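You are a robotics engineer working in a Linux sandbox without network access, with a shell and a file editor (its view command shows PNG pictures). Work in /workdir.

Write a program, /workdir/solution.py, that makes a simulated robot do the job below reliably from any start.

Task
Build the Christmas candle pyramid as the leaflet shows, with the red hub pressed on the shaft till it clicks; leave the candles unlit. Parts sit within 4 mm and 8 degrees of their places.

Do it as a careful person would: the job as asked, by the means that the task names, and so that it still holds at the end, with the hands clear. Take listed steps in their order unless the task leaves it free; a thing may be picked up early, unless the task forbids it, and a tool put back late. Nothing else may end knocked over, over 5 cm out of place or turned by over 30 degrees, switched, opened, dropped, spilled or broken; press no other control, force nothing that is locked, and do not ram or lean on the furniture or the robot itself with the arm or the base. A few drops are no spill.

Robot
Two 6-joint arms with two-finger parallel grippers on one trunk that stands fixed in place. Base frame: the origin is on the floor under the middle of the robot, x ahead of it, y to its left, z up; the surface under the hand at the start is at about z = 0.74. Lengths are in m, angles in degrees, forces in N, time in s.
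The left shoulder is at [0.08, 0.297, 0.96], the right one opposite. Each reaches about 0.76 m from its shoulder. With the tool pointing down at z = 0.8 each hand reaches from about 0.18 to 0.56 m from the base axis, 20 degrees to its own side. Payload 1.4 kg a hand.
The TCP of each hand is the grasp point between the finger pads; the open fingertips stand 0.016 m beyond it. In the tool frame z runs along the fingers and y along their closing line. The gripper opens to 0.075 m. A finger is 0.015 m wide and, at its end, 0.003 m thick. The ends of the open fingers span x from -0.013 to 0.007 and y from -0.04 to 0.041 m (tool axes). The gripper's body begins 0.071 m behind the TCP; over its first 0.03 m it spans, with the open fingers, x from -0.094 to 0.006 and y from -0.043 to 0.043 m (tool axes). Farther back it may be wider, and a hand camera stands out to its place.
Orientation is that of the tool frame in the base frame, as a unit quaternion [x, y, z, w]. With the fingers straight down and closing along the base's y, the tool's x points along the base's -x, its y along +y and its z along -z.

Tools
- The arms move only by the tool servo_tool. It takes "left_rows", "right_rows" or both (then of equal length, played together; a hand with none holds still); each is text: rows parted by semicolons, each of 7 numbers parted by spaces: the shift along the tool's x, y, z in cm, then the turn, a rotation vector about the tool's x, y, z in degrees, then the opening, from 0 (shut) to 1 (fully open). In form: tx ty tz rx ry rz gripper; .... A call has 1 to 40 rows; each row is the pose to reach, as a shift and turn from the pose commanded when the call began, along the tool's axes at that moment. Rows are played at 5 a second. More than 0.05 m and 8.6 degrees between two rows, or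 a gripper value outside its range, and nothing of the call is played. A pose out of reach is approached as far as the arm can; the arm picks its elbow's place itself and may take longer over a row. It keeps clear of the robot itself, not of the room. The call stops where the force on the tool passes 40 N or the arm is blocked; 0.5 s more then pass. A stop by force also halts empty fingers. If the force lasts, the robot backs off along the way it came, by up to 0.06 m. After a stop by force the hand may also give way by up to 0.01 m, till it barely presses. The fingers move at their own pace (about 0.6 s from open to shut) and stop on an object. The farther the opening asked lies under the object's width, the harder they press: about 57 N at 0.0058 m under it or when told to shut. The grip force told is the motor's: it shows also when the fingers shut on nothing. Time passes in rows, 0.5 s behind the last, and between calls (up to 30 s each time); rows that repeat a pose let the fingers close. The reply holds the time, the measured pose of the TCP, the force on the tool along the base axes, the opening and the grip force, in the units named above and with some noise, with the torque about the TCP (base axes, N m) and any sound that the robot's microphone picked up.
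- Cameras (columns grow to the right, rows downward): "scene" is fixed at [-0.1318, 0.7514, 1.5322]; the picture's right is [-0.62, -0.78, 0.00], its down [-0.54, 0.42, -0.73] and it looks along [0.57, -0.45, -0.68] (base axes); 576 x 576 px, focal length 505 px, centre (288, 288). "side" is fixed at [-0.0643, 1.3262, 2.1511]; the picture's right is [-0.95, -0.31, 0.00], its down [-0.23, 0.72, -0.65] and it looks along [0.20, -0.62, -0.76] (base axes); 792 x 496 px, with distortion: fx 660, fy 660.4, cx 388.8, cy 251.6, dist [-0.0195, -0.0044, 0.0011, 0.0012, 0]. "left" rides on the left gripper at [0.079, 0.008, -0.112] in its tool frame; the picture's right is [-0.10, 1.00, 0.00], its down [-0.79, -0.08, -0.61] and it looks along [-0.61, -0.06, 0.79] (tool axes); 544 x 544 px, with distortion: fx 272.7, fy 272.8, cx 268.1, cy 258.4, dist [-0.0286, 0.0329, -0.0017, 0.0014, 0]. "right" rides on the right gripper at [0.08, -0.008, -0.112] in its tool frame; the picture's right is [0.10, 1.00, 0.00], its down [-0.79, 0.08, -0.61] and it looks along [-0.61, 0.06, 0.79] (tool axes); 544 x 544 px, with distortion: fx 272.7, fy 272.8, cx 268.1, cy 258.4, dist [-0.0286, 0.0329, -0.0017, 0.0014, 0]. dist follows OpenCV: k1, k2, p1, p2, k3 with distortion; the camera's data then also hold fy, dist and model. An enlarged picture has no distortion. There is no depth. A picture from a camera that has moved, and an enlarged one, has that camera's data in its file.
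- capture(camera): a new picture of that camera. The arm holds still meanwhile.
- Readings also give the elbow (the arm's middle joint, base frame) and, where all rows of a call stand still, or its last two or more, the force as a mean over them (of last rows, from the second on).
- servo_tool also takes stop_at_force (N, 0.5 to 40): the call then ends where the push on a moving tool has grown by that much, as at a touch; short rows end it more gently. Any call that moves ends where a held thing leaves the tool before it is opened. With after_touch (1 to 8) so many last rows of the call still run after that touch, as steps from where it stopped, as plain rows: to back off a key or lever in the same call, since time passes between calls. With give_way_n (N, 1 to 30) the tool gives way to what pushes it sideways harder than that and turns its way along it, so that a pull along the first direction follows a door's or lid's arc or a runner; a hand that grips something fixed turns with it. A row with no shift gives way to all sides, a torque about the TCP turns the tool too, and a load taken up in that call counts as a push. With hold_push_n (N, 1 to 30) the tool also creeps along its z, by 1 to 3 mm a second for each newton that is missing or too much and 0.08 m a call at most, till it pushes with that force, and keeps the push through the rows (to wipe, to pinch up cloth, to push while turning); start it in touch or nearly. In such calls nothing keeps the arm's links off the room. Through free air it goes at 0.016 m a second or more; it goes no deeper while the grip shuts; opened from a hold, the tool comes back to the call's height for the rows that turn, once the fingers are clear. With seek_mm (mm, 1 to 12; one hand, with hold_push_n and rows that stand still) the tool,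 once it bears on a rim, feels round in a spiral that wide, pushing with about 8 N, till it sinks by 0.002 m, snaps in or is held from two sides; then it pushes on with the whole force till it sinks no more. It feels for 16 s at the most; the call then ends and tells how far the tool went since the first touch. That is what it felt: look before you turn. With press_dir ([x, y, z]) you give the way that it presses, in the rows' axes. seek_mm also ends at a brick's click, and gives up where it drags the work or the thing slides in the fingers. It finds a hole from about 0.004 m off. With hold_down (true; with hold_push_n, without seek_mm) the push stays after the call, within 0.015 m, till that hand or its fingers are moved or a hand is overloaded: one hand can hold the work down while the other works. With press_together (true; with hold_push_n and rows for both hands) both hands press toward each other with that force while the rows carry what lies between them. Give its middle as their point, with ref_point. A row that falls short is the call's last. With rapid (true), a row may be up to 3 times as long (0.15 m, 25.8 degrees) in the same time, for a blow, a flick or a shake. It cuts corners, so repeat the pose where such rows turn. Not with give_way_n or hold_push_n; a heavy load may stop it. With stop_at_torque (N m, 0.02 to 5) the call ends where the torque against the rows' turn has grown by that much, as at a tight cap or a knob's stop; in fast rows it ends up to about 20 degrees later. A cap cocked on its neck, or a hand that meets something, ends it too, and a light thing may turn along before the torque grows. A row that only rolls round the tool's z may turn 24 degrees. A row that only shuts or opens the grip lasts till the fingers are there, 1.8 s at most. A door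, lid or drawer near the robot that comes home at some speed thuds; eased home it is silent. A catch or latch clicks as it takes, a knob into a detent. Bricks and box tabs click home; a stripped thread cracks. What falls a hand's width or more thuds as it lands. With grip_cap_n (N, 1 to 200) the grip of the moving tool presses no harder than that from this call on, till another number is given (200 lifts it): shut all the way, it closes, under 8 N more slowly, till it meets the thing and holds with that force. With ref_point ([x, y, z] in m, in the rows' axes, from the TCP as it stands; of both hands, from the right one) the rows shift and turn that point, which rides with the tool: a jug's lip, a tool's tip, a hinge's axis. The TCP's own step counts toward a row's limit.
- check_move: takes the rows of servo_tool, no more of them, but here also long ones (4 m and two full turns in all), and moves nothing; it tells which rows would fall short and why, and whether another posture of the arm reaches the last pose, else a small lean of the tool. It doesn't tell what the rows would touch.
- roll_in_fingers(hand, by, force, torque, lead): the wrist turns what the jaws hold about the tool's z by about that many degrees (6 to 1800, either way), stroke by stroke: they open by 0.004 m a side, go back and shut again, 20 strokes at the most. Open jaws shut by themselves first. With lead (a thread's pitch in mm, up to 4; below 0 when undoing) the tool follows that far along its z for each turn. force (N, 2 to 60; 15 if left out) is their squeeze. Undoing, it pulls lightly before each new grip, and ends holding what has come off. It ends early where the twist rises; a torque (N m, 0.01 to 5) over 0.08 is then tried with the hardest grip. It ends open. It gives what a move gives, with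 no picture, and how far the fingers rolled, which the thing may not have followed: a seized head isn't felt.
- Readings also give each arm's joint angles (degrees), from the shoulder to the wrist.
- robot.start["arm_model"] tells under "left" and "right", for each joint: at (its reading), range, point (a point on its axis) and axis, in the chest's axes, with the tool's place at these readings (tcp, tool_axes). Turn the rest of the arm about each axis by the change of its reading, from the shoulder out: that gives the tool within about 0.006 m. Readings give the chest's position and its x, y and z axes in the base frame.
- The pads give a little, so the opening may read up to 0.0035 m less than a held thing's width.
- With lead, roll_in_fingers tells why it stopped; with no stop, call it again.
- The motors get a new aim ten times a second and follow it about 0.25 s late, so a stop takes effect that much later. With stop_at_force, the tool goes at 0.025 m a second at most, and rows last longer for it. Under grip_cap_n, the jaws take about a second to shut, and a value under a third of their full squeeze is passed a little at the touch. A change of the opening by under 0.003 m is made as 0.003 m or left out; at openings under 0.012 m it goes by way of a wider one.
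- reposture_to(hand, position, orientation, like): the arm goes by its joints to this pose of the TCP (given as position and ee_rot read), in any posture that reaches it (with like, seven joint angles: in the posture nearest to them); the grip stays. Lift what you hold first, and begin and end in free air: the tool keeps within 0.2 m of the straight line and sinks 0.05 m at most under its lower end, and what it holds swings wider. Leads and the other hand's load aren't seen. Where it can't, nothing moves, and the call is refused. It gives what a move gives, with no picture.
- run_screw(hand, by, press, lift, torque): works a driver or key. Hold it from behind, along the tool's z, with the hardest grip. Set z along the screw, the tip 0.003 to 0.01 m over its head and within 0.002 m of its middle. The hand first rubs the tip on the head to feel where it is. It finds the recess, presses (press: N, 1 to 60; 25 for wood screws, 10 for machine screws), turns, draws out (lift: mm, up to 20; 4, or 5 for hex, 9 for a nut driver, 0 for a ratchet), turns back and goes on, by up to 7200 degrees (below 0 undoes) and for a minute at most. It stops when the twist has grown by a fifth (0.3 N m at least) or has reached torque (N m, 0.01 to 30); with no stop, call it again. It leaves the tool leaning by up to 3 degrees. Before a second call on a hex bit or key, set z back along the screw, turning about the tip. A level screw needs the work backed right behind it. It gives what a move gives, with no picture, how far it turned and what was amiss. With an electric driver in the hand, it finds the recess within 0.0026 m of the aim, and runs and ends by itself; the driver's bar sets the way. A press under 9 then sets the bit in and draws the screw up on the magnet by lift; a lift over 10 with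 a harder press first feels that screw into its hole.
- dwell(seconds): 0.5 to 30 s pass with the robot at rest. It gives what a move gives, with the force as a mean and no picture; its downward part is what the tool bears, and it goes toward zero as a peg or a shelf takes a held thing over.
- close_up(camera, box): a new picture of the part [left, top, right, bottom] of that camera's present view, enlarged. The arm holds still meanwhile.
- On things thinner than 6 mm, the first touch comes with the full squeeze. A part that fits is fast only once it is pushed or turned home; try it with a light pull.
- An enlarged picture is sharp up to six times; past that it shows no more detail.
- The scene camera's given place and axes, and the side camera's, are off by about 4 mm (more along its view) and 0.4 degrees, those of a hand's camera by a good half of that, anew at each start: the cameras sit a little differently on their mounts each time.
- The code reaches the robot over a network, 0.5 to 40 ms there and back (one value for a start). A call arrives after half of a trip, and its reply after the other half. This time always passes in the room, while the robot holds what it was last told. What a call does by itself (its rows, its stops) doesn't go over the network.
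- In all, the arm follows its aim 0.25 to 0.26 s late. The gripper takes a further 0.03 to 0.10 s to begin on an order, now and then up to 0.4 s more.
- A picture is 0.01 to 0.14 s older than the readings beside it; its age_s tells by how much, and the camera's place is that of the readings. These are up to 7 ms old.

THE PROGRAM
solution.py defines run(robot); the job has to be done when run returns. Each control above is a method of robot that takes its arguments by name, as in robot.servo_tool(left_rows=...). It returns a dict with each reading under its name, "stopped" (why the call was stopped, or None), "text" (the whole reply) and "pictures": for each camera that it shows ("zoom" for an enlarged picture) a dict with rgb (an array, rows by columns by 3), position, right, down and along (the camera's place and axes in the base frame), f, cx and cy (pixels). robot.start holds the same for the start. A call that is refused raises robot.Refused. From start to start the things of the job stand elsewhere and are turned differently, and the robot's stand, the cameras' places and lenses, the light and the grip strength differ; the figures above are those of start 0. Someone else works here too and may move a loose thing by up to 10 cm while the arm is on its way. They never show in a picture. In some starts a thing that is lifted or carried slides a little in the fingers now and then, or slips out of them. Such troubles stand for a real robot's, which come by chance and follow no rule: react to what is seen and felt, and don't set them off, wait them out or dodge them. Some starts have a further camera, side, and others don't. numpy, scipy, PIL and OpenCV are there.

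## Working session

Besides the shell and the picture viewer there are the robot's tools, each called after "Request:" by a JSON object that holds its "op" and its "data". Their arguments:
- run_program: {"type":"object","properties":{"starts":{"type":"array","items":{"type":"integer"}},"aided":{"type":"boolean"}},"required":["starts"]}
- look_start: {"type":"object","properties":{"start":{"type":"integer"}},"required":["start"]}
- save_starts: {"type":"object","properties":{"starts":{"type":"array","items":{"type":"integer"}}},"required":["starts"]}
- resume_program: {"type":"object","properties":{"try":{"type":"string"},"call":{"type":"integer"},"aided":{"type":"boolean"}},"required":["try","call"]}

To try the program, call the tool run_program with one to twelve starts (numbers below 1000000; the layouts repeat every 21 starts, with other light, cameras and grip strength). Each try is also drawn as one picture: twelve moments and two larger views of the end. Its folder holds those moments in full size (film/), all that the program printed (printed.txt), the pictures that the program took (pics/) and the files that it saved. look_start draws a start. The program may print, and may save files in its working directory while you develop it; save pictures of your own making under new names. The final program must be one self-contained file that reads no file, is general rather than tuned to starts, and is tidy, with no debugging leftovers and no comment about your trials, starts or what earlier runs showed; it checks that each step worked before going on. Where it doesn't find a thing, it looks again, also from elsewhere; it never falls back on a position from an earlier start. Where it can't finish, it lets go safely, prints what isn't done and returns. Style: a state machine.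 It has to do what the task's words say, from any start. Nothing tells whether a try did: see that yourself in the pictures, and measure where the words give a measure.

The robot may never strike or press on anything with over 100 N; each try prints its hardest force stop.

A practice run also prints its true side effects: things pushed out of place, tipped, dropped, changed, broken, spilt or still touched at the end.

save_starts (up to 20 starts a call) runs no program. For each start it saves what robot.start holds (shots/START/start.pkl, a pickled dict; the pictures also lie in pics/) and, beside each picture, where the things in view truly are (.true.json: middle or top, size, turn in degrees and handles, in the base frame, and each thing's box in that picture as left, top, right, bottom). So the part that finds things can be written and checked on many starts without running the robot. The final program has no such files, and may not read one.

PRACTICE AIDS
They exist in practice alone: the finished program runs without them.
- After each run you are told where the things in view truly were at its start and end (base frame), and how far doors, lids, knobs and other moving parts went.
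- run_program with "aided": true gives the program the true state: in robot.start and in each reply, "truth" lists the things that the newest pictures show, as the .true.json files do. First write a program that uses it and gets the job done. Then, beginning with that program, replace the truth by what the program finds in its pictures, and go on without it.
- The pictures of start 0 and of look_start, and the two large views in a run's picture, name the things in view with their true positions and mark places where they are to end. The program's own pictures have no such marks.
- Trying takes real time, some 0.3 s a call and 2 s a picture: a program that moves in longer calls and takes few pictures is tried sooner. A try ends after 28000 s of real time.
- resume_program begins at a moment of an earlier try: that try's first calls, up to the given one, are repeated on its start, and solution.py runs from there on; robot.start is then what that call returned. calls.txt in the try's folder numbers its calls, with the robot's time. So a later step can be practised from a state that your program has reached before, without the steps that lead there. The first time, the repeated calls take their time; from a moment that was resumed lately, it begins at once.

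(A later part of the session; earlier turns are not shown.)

```bash
cd /workdir && wc -l src/* && cat src/f_arm.py src/g_plan.py
```

```text
   186 src/a_geo.py
   213 src/b_shape.py
   117 src/c_parts.py
   319 src/d_see.py
   279 src/e_find.py
   263 src/f_arm.py
   156 src/g_plan.py
   389 src/h_world.py
   281 src/i_grips.py
   368 src/j_hands.py
   293 src/k_job.py
  2864 total


# ---------------------------------------------------------------------------------------------
# An arm. Its readings are off by some millimetres and degrees, so a Kalman filter learns from
# the hand camera where it stands, and each joint's offset, sag and play.
# ---------------------------------------------------------------------------------------------

FULL_OPENING = 75 * MM
KIT_GUESS = vec(0.53, 0.11, 0.749)
STAND, OFFSET, SAG, PLAY, STRAY, DRIFT = (slice(a, b) for a, b in
                                          ((0, 6), (6, 12), (12, 18), (18, 24), (24, 30), (30, 33)))
ARM_DOUBT = np.concatenate([vec(20, 20, 6) * MM, vec(0.6, 0.8, 2.5) * DEG, vec(0.5, 1.5, 1.5, 2.5, 2.5, 2.5) * DEG,
                            vec(0, 0.15, 0.2, 0.8, 1.0, 0.5) * DEG, vec(0.07, 0.02, 0.02, 0.04, 0.06, 0.06) * DEG,
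                            vec(0.06, 0.05, 0.08, 0.12, 0.15, 0.15) * DEG, vec(0.6, 0.6, 0.6) * MM])
SLACK = vec(0.13, 0.1, 0.1, 0.1, 0.1, 0.1) * DEG
STIFFNESS = vec(120, 120, 120, 11, 11, 11)
FRICTION_LAG = vec(0.03, 0.03, 0.1, 0.25, 0.18, 0.18) * DEG
LINK_RADII = vec(42, 45, 48, 42, 40, 40, 40, 46, 41) * MM


class Blocked(Exception):
    """A move ended before its goal."""


class Stopped(Blocked):
    """The robot has ended a move, and has given both arms new aims that it doesn't tell."""


class Short(Stopped):
    """The robot has found a pose out of its reach."""


class NoWay(Blocked):
    """A move was not begun, as it would not have been safe."""


def link_balls(root, q):
    """Centres of the balls of LINK_RADII that cover the arm from its shoulder to its wrist."""
    points, axes, _ = arm_frames(root, q)
    shoulder, elbow, knuckle, wrist = (points[..., k, :] for k in (1, 2, 3, 4))
    fore = rz(q[..., 0]) @ ry(q[..., 1] + q[..., 2])
    return np.stack([(shoulder + elbow) / 2, (shoulder + 3 * elbow) / 4, elbow]
                    + [elbow + fore @ (FOREARM * (share, 0, 0.95)) for share in (0.2, 0.4, 0.6, 0.8)]
                    + [knuckle, wrist + axes[..., 4, :] * 0.068], -2)


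class Arm:
    """news is the latest of the robot's replies. The place that it gives for the camera differs from
    that of the TCP by a warp of some millimetres; the first is nearer the truth, but rows go by the second."""

    def __init__(self, robot, side, news):
        self.robot, self.side, self.news, self.warp = robot, side, news, np.zeros(3)
        self.root = vec(0.06, 0.3 if side == 'left' else -0.3, 0.96)
        self.anchor = pose(self.root - KIT_GUESS)
        self.state, self.covariance = np.zeros(len(ARM_DOUBT)), np.diag(ARM_DOUBT ** 2)
        self.state[PLAY][0] = SLACK[0]
        self.command = self.read_pose(robot.start)
        self.reading = arm_angles(self.root, self.command)[0]
        self.play = np.zeros(6)
        self.mount = inv(self.command) @ camera_pose(robot.start['pictures'][side])
        self.lens = robot.start['pictures'][side]
        self.hand = Frame(pose(), None, palm_shape())
        self.camera = Frame(self.mount, self.hand)
        self.stalk = Frame(pose(self.mount[:3, 3]), self.hand, camera_shape())
        self.fingers = [Frame(pose(), self.hand, finger_shape(sign)) for sign in (1, -1)]
        for frame in self.solids():
            frame.blur = 1.5 * MM
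        self.grip, self.held, self.gain, self.strain, self.droop, self.clicks = 1.0, None, None, 0.0, np.zeros(3), 0
        self.take_in(robot.start)

    def solids(self):
        return [self.hand, self.stalk] + self.fingers

    def load(self):
        return self.held and (self.held.shape, self.held.local)

    def read_pose(self, reply):
        return pose(reply[self.side + '_position'], Rotation.from_quat(reply[self.side + '_ee_rot']).as_matrix())

    # ----- from readings to the world and back

    def footing(self, state=None):
        state = self.state if state is None else state
        return shifted(nudged(self.anchor, state[STAND]), state[DRIFT])

    @property
    def stand(self):
        """The robot's base frame."""
        return self.footing() @ pose(-self.root)

    def errors(self, q, play, state):
        points, axes, T = arm_frames(np.zeros(3), q)
        weights = ((points[..., 2, :], 4, 1), (points[..., 3, :], 7, 2), (apply(T, (-0.035, 0, -0.11)), 9, 5))
        torque = sum((np.cross(at[..., None, :] - points, -EZ * weight) * axes).sum(-1) * (np.arange(6) <= last)
                     for at, weight, last in weights)
        return state[OFFSET] + state[STRAY] + state[SAG] * torque - state[PLAY] * play

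    def true_pose(self, state):
        q = self.reading + self.errors(self.reading, self.play, state)
        return self.footing(state) @ arm_frames(np.zeros(3), q)[2]

    def angles(self, T):
        """The true joint angles for hand poses, and the room that is left to the joints' limits."""
        q, room = arm_angles(np.zeros(3), inv(self.footing()) @ T)
        told = q - self.state[OFFSET]
        return q, np.minimum(room, np.minimum(told - JOINT_LOW, JOINT_HIGH - told).min(-1))

    def pose_at(self, q):
        return self.footing() @ arm_frames(np.zeros(3), q)[2]

    def balls_at(self, q):
        return apply(self.footing(), link_balls(np.zeros(3), q))

    @property
    def q(self):
        return self.angles(self.hand.T)[0]

    def moved_to(self, reading):
        step = reading - self.reading
        self.reading, self.play = reading, np.clip(self.play + step / SLACK, -1, 1)
        keep = np.ones(len(self.state))
        keep[STRAY] = np.exp(-np.abs(step) / (4 * DEG) - norm(step) / (40 * DEG))
        keep[DRIFT] = math.exp(-norm(step) / (25 * DEG))
        self.state = self.state * keep
        self.covariance = self.covariance * np.outer(keep, keep) + np.diag((1 - keep ** 2) * ARM_DOUBT ** 2)
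        self.hand.local = self.true_pose(self.state)

    def take_in(self, reply):
        self.news.update(reply)
        self.moved_to(arm_angles(self.root - self.warp, self.read_pose(reply))[0])
        self.width = reply[self.side + '_gripper_width']
        self.force = self.stand[:3, :3] @ reply[self.side + '_contact_force']
        for finger, sign in zip(self.fingers, (1, -1)):
            finger.local = pose((0, sign * self.width / 2, 0))

    def doubt(self):
        """The covariance of the hand's pose. Under strain the arm bends by more than it reads."""
        self.expected = self.true_pose(self.state)
        self.slopes = np.column_stack([gap(self.expected, self.true_pose(self.state + step)) / 1e-5
                                       for step in np.eye(len(self.state)) * 1e-5])
        self.before = self.slopes @ self.covariance @ self.slopes.T + spread(0.15, 0.03) + spread(3, 0.6) * self.strain ** 2
        return self.before

    def forget(self):
        """The tray is loose, and a knock may have shifted it."""
        self.covariance[STAND, STAND] += spread((4, 4, 0), (0, 0, 0.6))

    def learn(self, covariance):
        """Takes in a fit that began with doubt() and has left the hand with this covariance."""
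        gain = self.covariance @ self.slopes.T @ np.linalg.inv(self.before)
        self.state = self.state + gain @ gap(self.expected, self.hand.local)
        self.covariance = self.covariance - gain @ (self.before - covariance) @ gain.T

    # ----- moving

    def send(self, readings):
        """Plays poses, given as the joint readings that they should bring, in calls of 40 rows."""
        poses = arm_frames(self.root - self.warp, np.array(readings))[2]
        for first in range(0, len(poses), 40):
            part = poses[first:first + 40]
            steps = inv(self.command) @ part
            rows = np.column_stack([steps[:, :3, 3] * 100, rotvec(steps[:, :3, :3]) / DEG, np.full(len(steps), self.grip)])
            text = ';'.join(' '.join('%.4f' % value for value in row) for row in rows)
            reply = self.robot.servo_tool(**{self.side + '_rows': text})
            self.command = part[-1]
            self.take_in(reply)
            self.clicks += any(sound in str(reply.get('heard')) for sound in ('snap', 'click'))
            if reply.get('heard'): log('   SOUND', reply['heard'])  # dev
            if reply['stopped'] or 'out of reach' in reply['text']:
                self.command = self.read_pose(reply)
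                raise Stopped(reply['stopped']) if reply['stopped'] else Short('the arm has fallen short')

    def settle(self):
        """Gives the arm a known aim: the pose that it reads."""
        reply = self.robot.dwell(seconds=0.5)
        position, orientation, like = (list(map(float, reply[self.side + name])) for name in ('_position', '_ee_rot', '_joint angles'))
        with contextlib.suppress(self.robot.Refused):
            after = self.robot.reposture_to(hand=self.side, position=position, orientation=orientation, like=like)
            log('   settle', self.side, gap(self.command, self.read_pose(reply)) / vec(MM, MM, MM, DEG, DEG, DEG), gap(self.read_pose(reply), self.read_pose(after)) / vec(MM, MM, MM, DEG, DEG, DEG), after['time_s'] - reply['time_s'], after['stopped'])
            self.command = self.read_pose(reply)
            self.take_in(after)

    def aim(self):
        return arm_angles(self.root - self.warp, self.command)[0]

    def lead(self, q, force):
        """How far the joints have to be told beyond a posture for the hand to push with a force there."""
        points, axes, T = arm_frames(np.zeros(3), q)
        return (axes * np.cross(T[:3, 3] - points, self.footing()[:3, :3].T @ force)).sum(1) / STIFFNESS

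    def follow(self, waypoints, speeds, force=np.zeros(3)):
        """Goes through true joint angles, each at its speed in metres a row, leading the friction."""
        readings, last, play = [self.aim()], self.q, self.play
        for q, speed in zip(waypoints, np.broadcast_to(speeds, len(waypoints))):
            play = np.clip(play + (q - last) / SLACK, -1, 1)
            self.due = q - self.errors(q, play, self.state)
            goal = self.due + FRICTION_LAG * play + self.lead(q, force)
            start, last = readings[-1], q
            for count in range(1, 400):
                stretch = start + (goal - start) * np.linspace(0, 1, count + 1)[:, None]
                poses = arm_frames(self.root, stretch)[2]
                steps = inv(poses[:-1]) @ poses[1:]
                if max(norm(steps[:, :3, 3]).max() / speed, norm(rotvec(steps[:, :3, :3])).max() / (7.5 * DEG)) <= 1:
                    break
            readings += list(stretch[1:])
        self.send(readings[1:])

    def shortfall(self):
        """By its own readings, how far the hand has stopped from where it was last sent."""
        now, due = self.pose_at(np.array([self.reading, self.due]))
        return due[:3, 3] - now[:3, 3]

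    def reach(self, poses):
        """Joint angles for poses that lie no nearer to the joints' limits than is safe, or than the present one."""
        q, room = self.angles(np.array(poses))
        if room.min() < min(-0.03, self.angles(self.hand.T)[1] - 0.01):
            raise NoWay('out of reach')
        return q

    def line(self, T):
        """Joint angles along the straight way to a pose."""
        step = gap(self.hand.T, T)
        count = 1 + int(max(norm(step[:3]) / (20 * MM), norm(step[3:]) / (7 * DEG)))
        return self.reach([nudged(self.hand.T, step * (k + 1) / count) for k in range(count)])

    def glide(self, T, speed):
        self.follow(self.line(T), speed)

    def creep(self, poses, push=0.0):
        """Goes slowly through poses that lie close together, allowing for the droop, and pushes down."""
        self.follow(self.reach(shifted(np.array(poses), self.droop)), 4 * MM, -EZ * push)

    def hover(self, T):
        """Creeps to a pose in free air and learns how far the soft joints let the hand droop there."""
        for _ in range(3):
            self.creep(self.pose_at(self.line(T)))
            miss = self.shortfall() - self.droop
            log('      hover', miss * 1000, 'droop', self.droop * 1000, 'warp', self.warp * 1000)
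            self.droop = np.clip(self.droop + 0.4 * miss, -2.5 * MM, 2.5 * MM)
            if not 1.6 * MM < norm(miss * (1, 1, 0.6)) < 6 * MM:
                break

        self.grip = float(np.clip(opening / FULL_OPENING, 0, 1))
        self.send([self.aim()] * 2)

    # ----- pictures

    def snap(self, spot=None, radius=None):
        """A picture from the hand, or an enlarged one of what lies within radius of a spot."""
        if spot is None:
            picture = self.robot.capture(camera=self.side)['pictures'][self.side]
        else:
            whole = View(self.lens, self.camera)
            pixel, depth = whole.pixels(spot)
            half = int(np.clip(radius * whole.focal[0] / depth, whole.size[0] / 12 + 1, whole.size.min() / 2 - 1))
            left, top = (int(v) for v in np.clip(whole.distorted(pixel) - half, 0, whole.size - 2 * half))
            box = [left, top, left + 2 * half, top + 2 * half]
            picture = self.robot.close_up(camera=self.side, box=box)['pictures']['zoom']
        seen = camera_pose(picture) @ inv(self.mount)
        self.warp = (seen - self.read_pose(self.news))[:3, 3]
        self.moved_to(arm_angles(self.root, seen)[0])
        return View(picture, self.camera, self.gain)


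# ---------------------------------------------------------------------------------------------
# Planning: clearance from the room, the kit and the other arm; ways between postures.
# ---------------------------------------------------------------------------------------------

ROOM = vec(
    ((-212, -380, -99), (130, 380, -1.5)),     # tray, which a fingertip may just touch
    ((-999, -600, -999), (220, 600, -10.5)),   # table, likewise
    ((-310, -999, -99), (400, -570, 999)),     # armoire
    ((-999, 580, -99), (400, 999, 999)),       # left wall
    ((128, -450, 55), (400, 450, 105)),        # ledge under the leaflets
    ((155, -450, 55), (400, 450, 190)),        # leaflets
    ((170, -999, 190), (400, 999, 999)),
    ((30, -520, 497), (400, 520, 999)),        # shelf
    ((-110, 415, -9), (110, 600, 35)),         # cloths
    ((-230, -560, -9), (100, -392, 28))) * MM
RIMS = np.vstack([np.linspace(*ends, 150) for ends in vec(
    ((-212, -380, -1), (-212, 380, -1)), ((-212, -380, -1), (130, -380, -1)), ((-212, 380, -1), (130, 380, -1)),
    ((128, -450, 55), (128, 450, 55)), ((128, -450, 105), (128, 450, 105)), ((155, -450, 190), (155, 450, 190))) * MM])
TRUNK = vec([(-0.4, -0.44, 0.84), (0.185, 0.44, 0.905)],
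            [(0, 0.23, 0.9), (0.135, 0.37, 1.03)], [(0, -0.37, 0.9), (0.135, -0.23, 1.03)])


def box_distance(points, boxes):
    """From points (..., 3) to the nearest of some boxes, each given by two corners."""
    nearest = np.full(points.shape[:-1], 1.0)
    low, high = points.reshape(-1, 3).min(0) - 0.08, points.reshape(-1, 3).max(0) + 0.08
    for start, end in boxes[(boxes[:, 0] < high).all(1) & (boxes[:, 1] > low).all(1)]:
        out = np.maximum(start - points, points - end)
        nearest = np.minimum(nearest, norm(np.maximum(out, 0)) + np.minimum(out.max(-1), 0))
    return nearest


def hand_distance(arm, points, opening):
    """How far points, given in the tool's axes, lie from the fingers; the body counts as 3 mm larger."""
    folded = points.copy()
    folded[..., 1] = np.abs(points[..., 1]) - opening / 2
    body = np.minimum(arm.hand.shape.distance(points), arm.stalk.shape.distance(points - np.float32(arm.stalk.local[:3, 3])))
    return np.minimum(arm.fingers[0].shape.distance(folded), body - 3 * MM)


def hand_points(arm, opening, which):
    """The hand's skin or corners, in the tool's axes."""
    places = [np.zeros(3), arm.stalk.local[:3, 3], EY * opening / 2, -EY * opening / 2]
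    return np.vstack([getattr(frame.shape, which) + place for frame, place in zip(arm.solids(), places)])


def hull(arm, q, opening):
    """The corners of the hand and the balls of the arm in some postures."""
    return apply(arm.pose_at(q), hand_points(arm, opening, 'corners')), arm.balls_at(q)


def arms_apart(a, b):
    """The room between two hulls, beyond what the robot itself keeps."""
    def between(points, balls):
        return norm(points[..., None, :] - balls[..., None, :, :]) - LINK_RADII

    return np.min([(between(a[1], b[1]) - LINK_RADII[:, None]).min((-1, -2)) - 15 * MM,
                   between(a[0], b[1]).min((-1, -2)) - 20 * MM, between(b[0], a[1]).min((-1, -2)) - 20 * MM], 0)


class Space:
    """What an arm has to keep clear of."""

    def __init__(self, arm, solids, other=None):
        self.arm = arm
        self.other = other and hull(other, other.q, other.width)
        solids = list(solids) + (other.solids() if other else [])
        cloud = np.vstack([apply(solid.T, solid.shape.skin) for solid in solids])
        self.cloud = np.float32(cloud[(cloud[:, 2] > 0.5 * MM) | (box_distance(cloud, ROOM[:1]) > 2 * MM)])
        self.coarse = thinned(self.cloud[self.cloud[:, 2] > 30 * MM], 15 * MM)
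        self.cloud = np.vstack([self.cloud, np.float32(RIMS)])

    def clearance(self, q, opening, load=None):
        """The least gap in each posture, up to FAR. load is a shape and its pose in the hand."""
        q = np.reshape(q, (-1, 6))
        return np.concatenate([self.gaps(q[k:k + 12], opening, load) for k in range(0, len(q), 12)] + [np.zeros(0)])

    def gaps(self, q, opening, load):
        arm = self.arm
        T, balls = arm.pose_at(q), arm.balls_at(q)
        corners = hand_points(arm, opening, 'corners')
        if load:
            corners = np.vstack([corners, apply(load[1], load[0].corners)])
        corners = apply(T, corners)
        gaps = [box_distance(corners, ROOM).min(1), (box_distance(balls, ROOM) - LINK_RADII).min(1),
                box_distance(apply(inv(arm.stand), corners), TRUNK).min(1) - 5 * MM,
                (box_distance(apply(inv(arm.stand), balls[:, 5:]), TRUNK) - LINK_RADII[5:]).min(1)]
        if len(self.coarse):
            squares = (balls ** 2).sum(-1)[..., None] - 2 * balls @ self.coarse.T + (self.coarse ** 2).sum(1)
            gaps.append((np.sqrt(np.maximum(squares.min(2), 0)) - LINK_RADII).min(1) - 10 * MM)
        if self.other:
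            gaps.append(arms_apart((corners, balls), self.other))
        low, high = corners.min((0, 1)) - FAR, corners.max((0, 1)) + FAR
        near = self.cloud[((self.cloud > low) & (self.cloud < high)).all(1)]
        if len(near):
            gaps.append(hand_distance(arm, apply(np.float32(inv(T)), near), opening).min(1))
            if load:
                gaps.append(load[0].distance(apply(np.float32(inv(T @ load[1])), near)).min(1) - 2 * MM)
        return np.minimum(np.min(gaps, 0), FAR - 3 * MM)

    def way(self, start, goal, opening, load=None):
        """Postures that lead from start to goal, found by growing a tree from each; None if there are none.
        The longer the search takes, the less room it asks for."""
        arm, rng, ends = self.arm, np.random.default_rng(0), np.array([start, goal])
        at_ends = np.minimum(self.clearance(ends, opening, load), 14 * MM) - 1.5 * MM

        def marks(q):
            return apply(arm.pose_at(q), vec((0, 0, 0), (0.09, 0, -0.12), (-0.04, 0, -0.2)))

        def apart(a, b):
            return norm(marks(a) - marks(b)).max(-1) + 0.06 * np.abs(a - b).max(-1)

        def advance(a, b, margin):
            """b if the straight way to it is free, or else a posture well short of what is in the way."""
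            q = a + (b - a) * np.linspace(0, 1, 3 + int(apart(a, b) / (12 * MM)))[:, None]
            need = np.minimum(margin, (at_ends + apart(q[:, None], ends) / 8).min(1))
            for k in range(1, len(q), 6):
                tight = self.clearance(q[k:k + 6], opening, load) < need[k:k + 6]
                if tight.any():
                    return q[int((k + tight.argmax() - 1) * 0.7)]
            return b

        def grow(tree, target, margin):
            branch = tree[apart(np.array([branch[-1] for branch in tree]), target).argmin()]
            reached = advance(branch[-1], target, margin)
            if reached is target or apart(reached, branch[-1]) > 10 * MM:
                tree.append(branch + [reached])
                return tree[-1]
            return branch

        def targets(end):
            """Postures around an end and, in turn, ones that are drawn back from the work."""
            yield end
            for size in itertools.cycle((0.04, 0.1, 0.06, 0.15)):
                T = arm.pose_at(end)
                step = (rng.normal(0, 0.5, 3) * (1, 1, 0) + EZ * rng.random() - T[:3, 2] * rng.random()) * size
                near = shifted(T, step)
                q = start + (goal - start) * rng.uniform(-0.1, 1.1) + rng.normal(0, 0.2, 6)
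                q[1:3] += rng.uniform(-1, 0), rng.uniform(-0.4, 0.7)
                yield from (q for q, room in map(arm.angles, (near, arm.pose_at(q)))
                            if room > 0.02 and not (load and arm.pose_at(q)[0, 3] < min(TABLE_EDGE + 60 * MM, T[0, 3])))

        trees, sources = [[[start]], [[goal]]], [targets(start), targets(goal)]
        for k, margin in enumerate(np.repeat(vec(14, 8, 4, 1.5) * MM, (40, 60, 80, 150))):
            own = grow(trees[k % 2], next(sources[k % 2]), margin)
            other = grow(trees[1 - k % 2], own[-1], margin)
            if other[-1] is own[-1]:
                path = (own + other[-2::-1])[::-1 if k % 2 else 1]
                way = [0]
                while way[-1] < len(path) - 1:
                    way.append(next((i for i in range(len(path) - 1, way[-1] + 1, -1)
                                     if advance(path[way[-1]], path[i], max(margin, 8 * MM)) is path[i]), way[-1] + 1))
                return np.array(path)[way[1:]]
        return None
```

```bash
cd /workdir && cat src/h_world.py
```

```text
# ---------------------------------------------------------------------------------------------
# The parts: how each may be held, and what is known of where it is.
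# ---------------------------------------------------------------------------------------------

SPIN = 10 * DEG
STEM_HEIGHT = 18.3 * MM
SIGHT = ry(-16 * DEG) @ EZ
TILTS = np.concatenate([np.arange(-165, 0, 15), np.arange(0, 60, 6), np.arange(60, 181, 15)]) * DEG
HOLDERS = {'turntable': [(45, -319, 1)], 'cross': [(45, -192, 0)],
           'pillar': [(-88, -138 - 46 * k, 2) for k in range(4)], 'candle': [(-162, -55 - 48 * k, 0) for k in range(4)],
           'paddle': [(x, y, 7.5) for x in (-140, -4) for y in (170, 245, 320)]}
WHOLE_KIT = vec(-0.33, -0.41), vec(0.14, 0.48)
STATIONS = {'left': [((-0.05, 0.03), (0, 0), 0), ((-0.19, 0.12), (0, 0.2), -0.6), ((-0.18, 0.32), (0, -0.1), 0.6),
                     ((0.02, 0.28), (0.2, 0), 0), ((-0.08, 0.2), (0.5, 0), 0), ((-0.2, 0.25), (0, 0.5), -1.2),
                     ((-0.19, -0.05), (0, -0.2), 0)],
            'right': [((-0.19, -0.3), (0, 0), 0), ((-0.17, -0.1), (0, 0), 0.6), ((0, -0.12), (0.3, 0), 0),
                      ((0, -0.3), (0.2, 0), -0.6), ((-0.14, -0.22), (0.4, 0.3), 0)]}


class Kind:
    """count: how many the kit has. rolls: the turns about x at which it may rest.
    period: the turn about z that leaves it as good as before. A hold is a spot, its width, how far it lies beyond
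    the TCP, a turn of the closing line about x, and how much less it is liked than the best. In mm and degrees."""

    def __init__(self, name, shape, count, rolls, period, holds):
        self.name, self.shape, self.count, self.holds = name, shape, count, holds
        self.rolls, self.period = vec(*rolls) * DEG, period * DEG
        self.tries = 80 if name in ('snowman', 'paddle') else 12 * count + 12
        self.round = self.period < 1.5 * SPIN
        self.spins = pose(rotation=rz(np.arange(1 if shape.flat else 36) * SPIN))
        self.likes = self.spins[::round(self.period / SPIN)]

    def by_blade(self, width):
        return self.shape.flat & np.greater(width, 18 * MM)

    def squared(self, G, width):
        """What becomes of grasps once the pads have turned a paddle's stem square to them."""
        askew = wrap(np.arctan2(G[..., 2, 1], G[..., 1, 1]), math.pi / 2) * (self.shape.flat & ~self.by_blade(width))
        return turned(G, rx(-askew), EZ * STEM_HEIGHT)

    def prepare(self, arm):
        """Lists the poses of the hand, in the part's frame, in which only the pads meet the part."""
        grasps = []
        for (spot, width, depth, roll, cost), tilt in itertools.product(self.holds, TILTS):
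            for flip in (0, math.pi) if self.shape.flat else (0,):
                axes = rx(roll * DEG) @ tool_axes(0, tilt, flip)
                G = self.spins @ pose(vec(*spot) * MM - axes @ vec(1.5 if depth > 10 else 0.2 * depth - 4.3, 0, depth) * MM, axes)
                points = apply(inv(G[:9:2]), self.shape.skin)
                if min(hand_distance(arm, points, (width + extra) * MM).min() for extra in (4, 12)) > 0.5 * MM:
                    grasps.append((G, np.full(len(G), width * MM), np.full(len(G), cost * MM)))
        self.grasps, self.widths, self.costs = (np.concatenate(column) for column in zip(*grasps or rim_grasps()))
        self.square = np.abs(self.grasps[:, 1, 1] * self.grasps[:, 2, 1]) * self.shape.flat < 0.01


def rim_grasps():
    """The base is held by its rim, a corner of one finger dipped into a candle's hole, the hand tilted clear of the cross."""
    for side, lean, tilt in itertools.product((1, -1), (18, 26, 34), (0, 9, 12)):
        axes = rx(-side * tilt * DEG) @ tool_axes(0, lean * DEG)
        G = pose(rotation=rz(np.arange(4) * math.pi / 2)) @ pose((vec(-1.8, side * 85, 13.8) - axes @ vec(6, -side * 13.4, 14.5)) * MM, axes)
        yield G, np.full(4, 8 * MM), np.full(4, (abs(lean - 26) / 12 + tilt ** 2 / 60) * MM)


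def make_kinds():
    def along(*holds):
        return [((0, 0, z), width, depth, 0, cost) for z, width, depth, cost in holds]

    stem = [((x, 0, STEM_HEIGHT / MM), 10.3 + 2.2 * abs(askew), depth, roll + 15 * askew, cost + 1.5 * abs(askew))
            for x, depth, cost in ((22, 7, 0), (36, 7, 1), (8, 11, 3), (20, 11, 1), (33, 11, 2), (46, 11, 2.5))
            for roll in (0, 90) for askew in (0, 1, -1)]
    blade = [((x, 0, STEM_HEIGHT / MM), width, 11, 30.5 + askew, 4) for x, width in ((97, 43.4), (70, 31)) for askew in (0, 10, -10)]
    return {kind.name: kind for kind in (
        Kind('base', base_shape(), 1, [0], 90, []),
        Kind('candle', candle_shape(), 4, [0, 0, 90], 10, along((56, 14, 6, 0), (38, 14, 8, 0.5), (22, 14, 6, 1))),
        Kind('pillar', pillar_shape(), 4, [0, 0, 90], 10, along((119, 16, 5, 0), (68, 15, 6, 0), (17, 16, 5, 1))),
        Kind('tree', tree_shape(), 2, [0, 103], 10, along((34, 24, 9, 0.5), (20, 30, 7, 0), (47, 18, 10, 2.5))),
        Kind('hub', hub_shape(), 1, [0, 0, 90, 140], 60, along((31, 16, 6, 0), (31, 16, 9, 0.5), (11, 57.8, 7, 3))),
        Kind('cross', cross_shape(), 1, [0, 0, 170], 90, along((18, 27.4, 9, 0), (20, 27.4, 9, 0.5), (21, 27.4, 10, 1))),
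        Kind('turntable', turntable_shape(), 1, [0, 0, 12, 109], 10,
             along((140, 8, 3, 0), (100, 8, 3, 0), (65, 8, 3, 0), (170, 5, 6, 3))),
        Kind('snowman', snowman_shape(), 1, [0, 94], 360, along((44, 22, 7, 0), (19, 28, 7, 1))),
        Kind('paddle', paddle_shape(), 6, np.arange(5, 360, 15), 360, stem + blade))}


class Thing(Frame):
    """A part. Its covariance is in its parent's axes. For the snowman, facing gathers what tells its spin."""

    def __init__(self, kind):
        super().__init__(pose(), None, kind.shape)
        self.kind, self.seat, self.known, self.failures = kind, None, False, 0
        self.covariance, self.facing = spread(1.5, 1.5), np.zeros(len(SPINS))

    def attach(self, parent, covariance):
        super().attach(parent)
        self.covariance = covariance

    def unseat(self):
        self.attach(None, spread(1.5, 1.5))
        self.seat = None

    def lose(self):
        self.unseat()
        self.known, self.facing = False, 0 * self.facing


class Seat:
    """A place of the leaflet, in the frame of the part that carries it, how far a part sinks into it,
    how much of that it may be short when it is let go, and how far above the mouth its way down begins."""

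    def __init__(self, carrier, local, depth, slack=1.5, rise=15):
        self.carrier, self.local, self.depth, self.slack, self.rise = carrier, local, depth * MM, slack * MM, rise * MM

    @property
    def T(self):
        return self.carrier.T @ self.local

    def goal(self, thing):
        """The thing's pose in the seat that needs the least turn from its present one."""
        yaw, period = yaw_of(inv(self.T) @ thing.T), thing.kind.period
        return self.T @ pose(rotation=rz(yaw if thing.kind.round else round(yaw / period) * period))

    def miss(self, thing):
        return gap(thing.T, self.goal(thing))

    def takes(self, thing, leeway=1.0):
        """Whether the thing sits in the seat, well within what the leaflet allows."""
        miss = self.miss(thing) / leeway
        return norm(miss[:2]) < 3 * MM and abs(miss[2]) < self.slack + 1.2 * MM and norm(miss[3:]) < 6.5 * DEG


class World:
    def __init__(self, robot):
        self.kinds = make_kinds()
        self.tray = Frame(pose(), None, tray_shape())
        news = {}
        self.arms = [Arm(robot, side, news) for side in ('left', 'right')]
        self.parts = [Thing(kind) for kind in self.kinds.values() for _ in range(kind.count)]
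        self.unseen = Frame(pose(), None, Shape(grain=12).box(-120, 130, -390, 0, 180, 185).done())
        self.rng = np.random.default_rng(0)
        for kind in self.kinds.values():
            kind.prepare(self.arms[0])

    @property
    def things(self):
        return [part for part in self.parts if part.known]

    def named(self, name):
        return [part for part in self.parts if part.kind.name == name]

    def other(self, arm):
        return self.arms[arm is self.arms[0]]

    def holder(self, thing):
        return next((arm for arm in self.arms if arm.held is thing), None)

    def riders(self, carrier):
        return [thing for thing in self.things if carrier in thing.chain()]

    def hands(self):
        return [solid for arm in self.arms for solid in arm.solids()]

    def loads(self):
        return [arm.held for arm in self.arms if arm.held]

    def solids(self):
        return [self.tray] + self.things + self.hands()

    def space(self, arm, skip=(), alone=False):
        """Till the tall turntable has been found, the hands stay above it wherever it may be."""
        skip = list(skip) + self.riders(arm.hand) + (self.riders(self.other(arm).hand) if alone else [])
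        return Space(arm, [self.tray] + [thing for thing in self.things if thing not in skip]
                     + [self.unseen] * (not self.things), None if alone else self.other(arm))

    # ----- looking

    def match(self, arms, views, loose, reaches):
        """Fits the hands by the tray, and the loose things (each with how far it may have moved) with them.
        Nothing is changed till the fit is accepted."""
        free = {arm.hand: arm.doubt() for arm in arms} | {thing: thing.covariance + noise for thing, noise in loose.items()}
        before = [frame.local for frame in free]
        fit = Fit(views, [self.tray] + list(loose), self.solids(), free, reaches)
        fit.arms, fit.views, fit.poses = arms, views, [frame.local for frame in free]
        for frame, local in zip(free, before):
            frame.local = local
        return fit

    def accept(self, fit):
        for frame, local in zip(fit.free, fit.poses):
            frame.local = local
        for arm in fit.arms:
            arm.learn(fit.spread(arm.hand))
        for thing in fit.free[len(fit.arms):]:
            thing.covariance = fit.spread(thing)

    def look(self, arms, spot, radius, reaches):
        """A whole and an enlarged picture from each arm. Returns them and whether they showed where the hands are."""
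        fit = self.match(arms, [arm.snap() for arm in arms] + [arm.snap(spot, radius) for arm in arms], {}, reaches)
        if fit.support()[0] > 0.45:
            self.accept(fit)
        return fit.views, fit.support()[0] > 0.45

    def locate(self, arm):
        """Finds the tray in one picture without a close guess. Returns whether it did."""
        view, best = arm.snap(), (0.62, None)
        view.gain = None
        Fit([view], arm.fingers, arm.solids(), {arm.camera: spread(2.5, 0.2)}, (6, 3, 1.5))
        arm.stalk.local = pose(arm.camera.local[:3, 3])
        for camera in camera_guesses(view, [self.tray]):
            arm.hand.local = camera @ inv(arm.camera.local)
            share, count = Fit([view], [self.tray], self.solids(), {arm.hand: spread(15, 2)}, (12, 8, 5, 2.5)).support()
            if count > 150 and share > best[0]:
                best = share, arm.hand.local
        found = best[1]
        if found is not None:
            arm.anchor = shifted(arm.anchor, (found - arm.true_pose(arm.state))[:3, 3] * (1, 1, 0))
            arm.doubt()
            arm.hand.local = found
            arm.learn(spread(3, 0.5))
            arm.gain = view.balance(self.tray)
            self.accept(self.match([arm], [view], {}, (5, 2.5, 1.5)))
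        arm.moved_to(arm.reading)
        return found is not None

    def find_tray(self, arm):
        self.park(self.other(arm))
        for x, y in itertools.product((-0.13, -0.19, -0.07), (0, -0.07, 0.07)):
            self.travel(arm, self.vantage(arm, vec(x, y + (0.08 if arm.side == 'left' else -0.15), 0), 0.42, vec(0.3, 0, -1)))
            if self.locate(arm):
                return
        raise Blocked('the tray is not in sight')

    def tour(self, arm, stations, distance):
        """Views from above each station: a spot, the slant of the sight and the hand's spin."""
        views = []
        self.park(self.other(arm))
        for spot, slant, spin in stations:
            with contextlib.suppress(NoWay):
                self.travel(arm, self.vantage(arm, vec(*spot, 0), distance, vec(*slant, -1), spin))
                taken, sure = self.look([arm], vec(*spot, 0), distance / 2, (14, 7, 3.5, 1.5))
                views += [view.keep(self.hands() + self.loads()) for view in taken if sure]
        return views

    def confirm(self, thing, T, views, unseen):
        """Whether the views show the thing at about this pose, which it then takes. Where they hardly show
        that place at all, the answer is unseen."""
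        frame = Frame(T, None, thing.shape)
        solids = [self.tray] + [other for other in self.things if other is not thing]
        refine(frame, best_views(views, frame, 6), solids, 2, (6, 4, 3), not thing.known)
        share, count = frame.seen
        log('   confirm', thing.kind.name, '%.2f/%d' % frame.seen, gap(T, frame.T) / vec(MM, MM, MM, DEG, DEG, DEG))
        if count < 50:
            return unseen
        if share > 0.55:
            self.adopt(thing, frame.T, thing.parent)
        return share > 0.55

    def find_turn(self, rotor, views):
        """The rotor spins at a touch. Finds its turn by all that rides on it."""
        riders, start, best = self.riders(rotor), rotor.local, (0, rotor.local)
        views = best_views(views, rotor, 4)
        for k in range(36):
            rotor.local = start @ pose(rotation=rz(k * SPIN))
            fit = Fit(views, riders, [self.tray] + self.things, {rotor: spread(0.3, (0.1, 0.1, 5))}, (9, 4))
            share = np.mean([share for share, count in map(fit.support, riders) if count > 20] or [0]) + 0.05 * (k == 0)
            best = max(best, (share, rotor.local), key=operator.itemgetter(0))
            if k == 0 and share > 0.75:
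                break
        rotor.local = best[1]
        log('   rotor', '%.2f' % best[0], yaw_of(inv(start) @ rotor.local) / DEG)

    def find(self, views, low, high):
        """Looks in a box for the parts that aren't known, first in the tray's holders."""
        hints = [(self.kinds[name], pose(vec(*spot) * MM)) for name in HOLDERS for spot in HOLDERS[name]]
        evidence = Evidence([view for view in views if view.dist is not None], low, high)
        for thing in self.things:
            evidence.explain(thing)
        for kind in self.kinds.values():
            missing = [part for part in self.named(kind.name) if not part.known]
            if missing:
                solids = [thing for thing in self.things if not any(part in thing.chain() for part in missing)]
                guesses = [(1, T) for hint, T in hints if hint is kind] + evidence.guesses(kind.shape, kind.rolls, self.rng)
                for part, frame in zip(missing, detect(kind, len(missing), views, guesses, [self.tray] + solids)):
                    self.adopt(part, frame.T)
                    evidence.explain(part)
                    log('   found', kind.name, '%.2f' % frame.share, part.T[:3, 3] * 1000, 'tilt %.0f yaw %.0f' % (math.acos(min(1, part.T[2, 2])) / DEG, yaw_of(part.T) / DEG))

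    def adopt(self, part, T, parent=None):
        """Of the poses that look alike, takes the one nearest to the last. The base lies flat on the tray."""
        likes = T @ pose(rotation=rz(np.arange(part.shape.symmetry) * 2 * math.pi / part.shape.symmetry))
        T = min(likes, key=lambda like: norm(gap(part.T, like)[3:]))
        part.known, part.parent, part.local = True, None, T
        part.attach(parent, spread(1.5, 1.5))
        if not part.kind.holds:
            part.local, part.covariance = pose(T[:3, 3] * (1, 1, 0), rz(yaw_of(T))), spread((1.5, 1.5, 0.1), (0.05, 0.05, 1))

    # ----- going places

    def travel(self, arm, q, opening=None):
        """Takes the arm, with what it holds, to a posture by a free way."""
        way = self.space(arm).way(arm.q, q, max(arm.width, opening or 0), arm.load())
        if way is None:
            raise NoWay('no free way')
        if opening is not None:
            arm.grip = opening / FULL_OPENING
        arm.droop = np.zeros(3)
        arm.follow([q for q in way for _ in range(2)][:-1], 30 * MM)

    def first_free(self, arm, q, margin, wish=None):
        space = self.space(arm)
        for some in np.array_split(q, 1 + len(q) // 12):
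            for posture in some[space.clearance(some, arm.width, arm.load()) > margin]:
                if wish is None or wish(posture):
                    return posture
        raise NoWay('no free place for the hand')

    def park(self, arm):
        """Takes the arm out of the other's way."""
        side = np.sign(arm.root[1])
        q, room = arm.angles(arm.stand @ pose([(0.24, side * y, z) for z in (1.02, 1.06) for y in (0.38, 0.33, 0.28, 0.24, 0.2)],
                                              tool_axes(0, 8 * DEG)))
        q = q[room > 0]
        q = q[np.minimum(self.space(arm).clearance(q, arm.width, arm.load()), 15 * MM).argmax()]
        if np.abs(q - arm.q).max() > 10 * DEG:
            self.travel(arm, q)

    def outlooks(self, arm, spot, distance):
        """Postures in which the hand's camera sees a spot above the fingers, their sights, spins and costs."""
        bearing = math.atan2(*(spot - arm.footing()[:3, 3])[1::-1])
        headings, leans, spins, stretch = (grid.ravel() for grid in np.meshgrid(
            bearing + np.arange(-60, 61, 20) * DEG, np.arange(-20, 71, 10) * DEG, np.arange(-90, 91, 30) * DEG, (1, 1.25, 1.6)))
        axes = tool_axes(headings, leans, spins)
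        sight = axes @ SIGHT
        q, room = arm.angles(pose(spot - sight * distance * stretch[:, None] - axes @ arm.camera.local[:3, 3], axes))
        cost = stretch + 0.1 * np.abs(q[:, 4]) + 0.02 / np.maximum(room, 1e-3)
        return [column[room > 0.05] for column in (q, sight, spins, cost)]

    def vantage(self, arm, spot, distance, toward=-EZ, spin=0.0, wish=None):
        """A free posture from which the hand's camera sees a spot, looking about that way."""
        q, sight, spins, cost = self.outlooks(arm, spot, distance)
        order = np.argsort(cost + norm(sight - unit(toward)) + 0.2 * np.abs(spins - spin))
        return self.first_free(arm, q[order[:300]], 15 * MM, wish)

    def clear_view(self, arm, points, skip):
        """A test of whether the camera, in a posture, sees most of some points."""
        other = self.other(arm)
        solids, balls = [solid for solid in self.things + other.solids() if solid not in skip], other.balls_at(other.q)

        def test(posture):
            eye = apply(arm.pose_at(posture), arm.camera.local[:3, 3])
            rays = eye + (points - eye) * np.linspace(0, 1, 20)[:, None, None]
            hidden = (norm(rays[..., None, :] - balls) < LINK_RADII).any((0, 2))
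            for solid in solids:
                back = inv(solid.T)
                hidden |= solid.shape.hides(apply(back, eye), apply(back, points), 0.5 * MM)
            return hidden.mean() < 0.25

        return test

    def go_to_see(self, thing, toward):
        """Brings the free hand that can best look that way at a thing there, and returns its arm."""
        spot, distance = thing.middle, max(0.2, 2.6 * thing.shape.radius)

        def cost(arm):
            _, sight, _, costs = self.outlooks(arm, spot, distance)
            return (costs + norm(sight - unit(toward))).min(initial=9)

        arm = min((arm for arm in self.arms if not arm.held), key=cost)
        if not self.other(arm).held:
            self.park(self.other(arm))
        points = (spot + apply(thing.T, thing.shape.corners)) / 2
        try:
            q = self.vantage(arm, spot, distance, toward, wish=self.clear_view(arm, points, [thing]))
        except NoWay:
            q = self.vantage(arm, spot, distance, toward)
        self.travel(arm, q)
        return arm

    def watch(self, worker, points, skip):
        """Brings the other hand's camera to see some points across the worker's line of sight. Returns the arms that see."""
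        arm, spot = self.other(worker), points.mean(0)
        q, sight, spins, cost = self.outlooks(arm, spot, 0.27)
        across = np.abs(sight @ unit(spot - worker.camera.T[:3, 3]))
        try:
            order = np.argsort(0.6 * cost + 2 * across ** 2 + np.abs(sight[:, 2] + 0.6) + 0.05 * np.abs(spins))
            self.travel(arm, self.first_free(arm, q[order[:400]], 16 * MM, self.clear_view(arm, points, skip)))
        except NoWay:
            return [worker]
        return [worker, arm]
```

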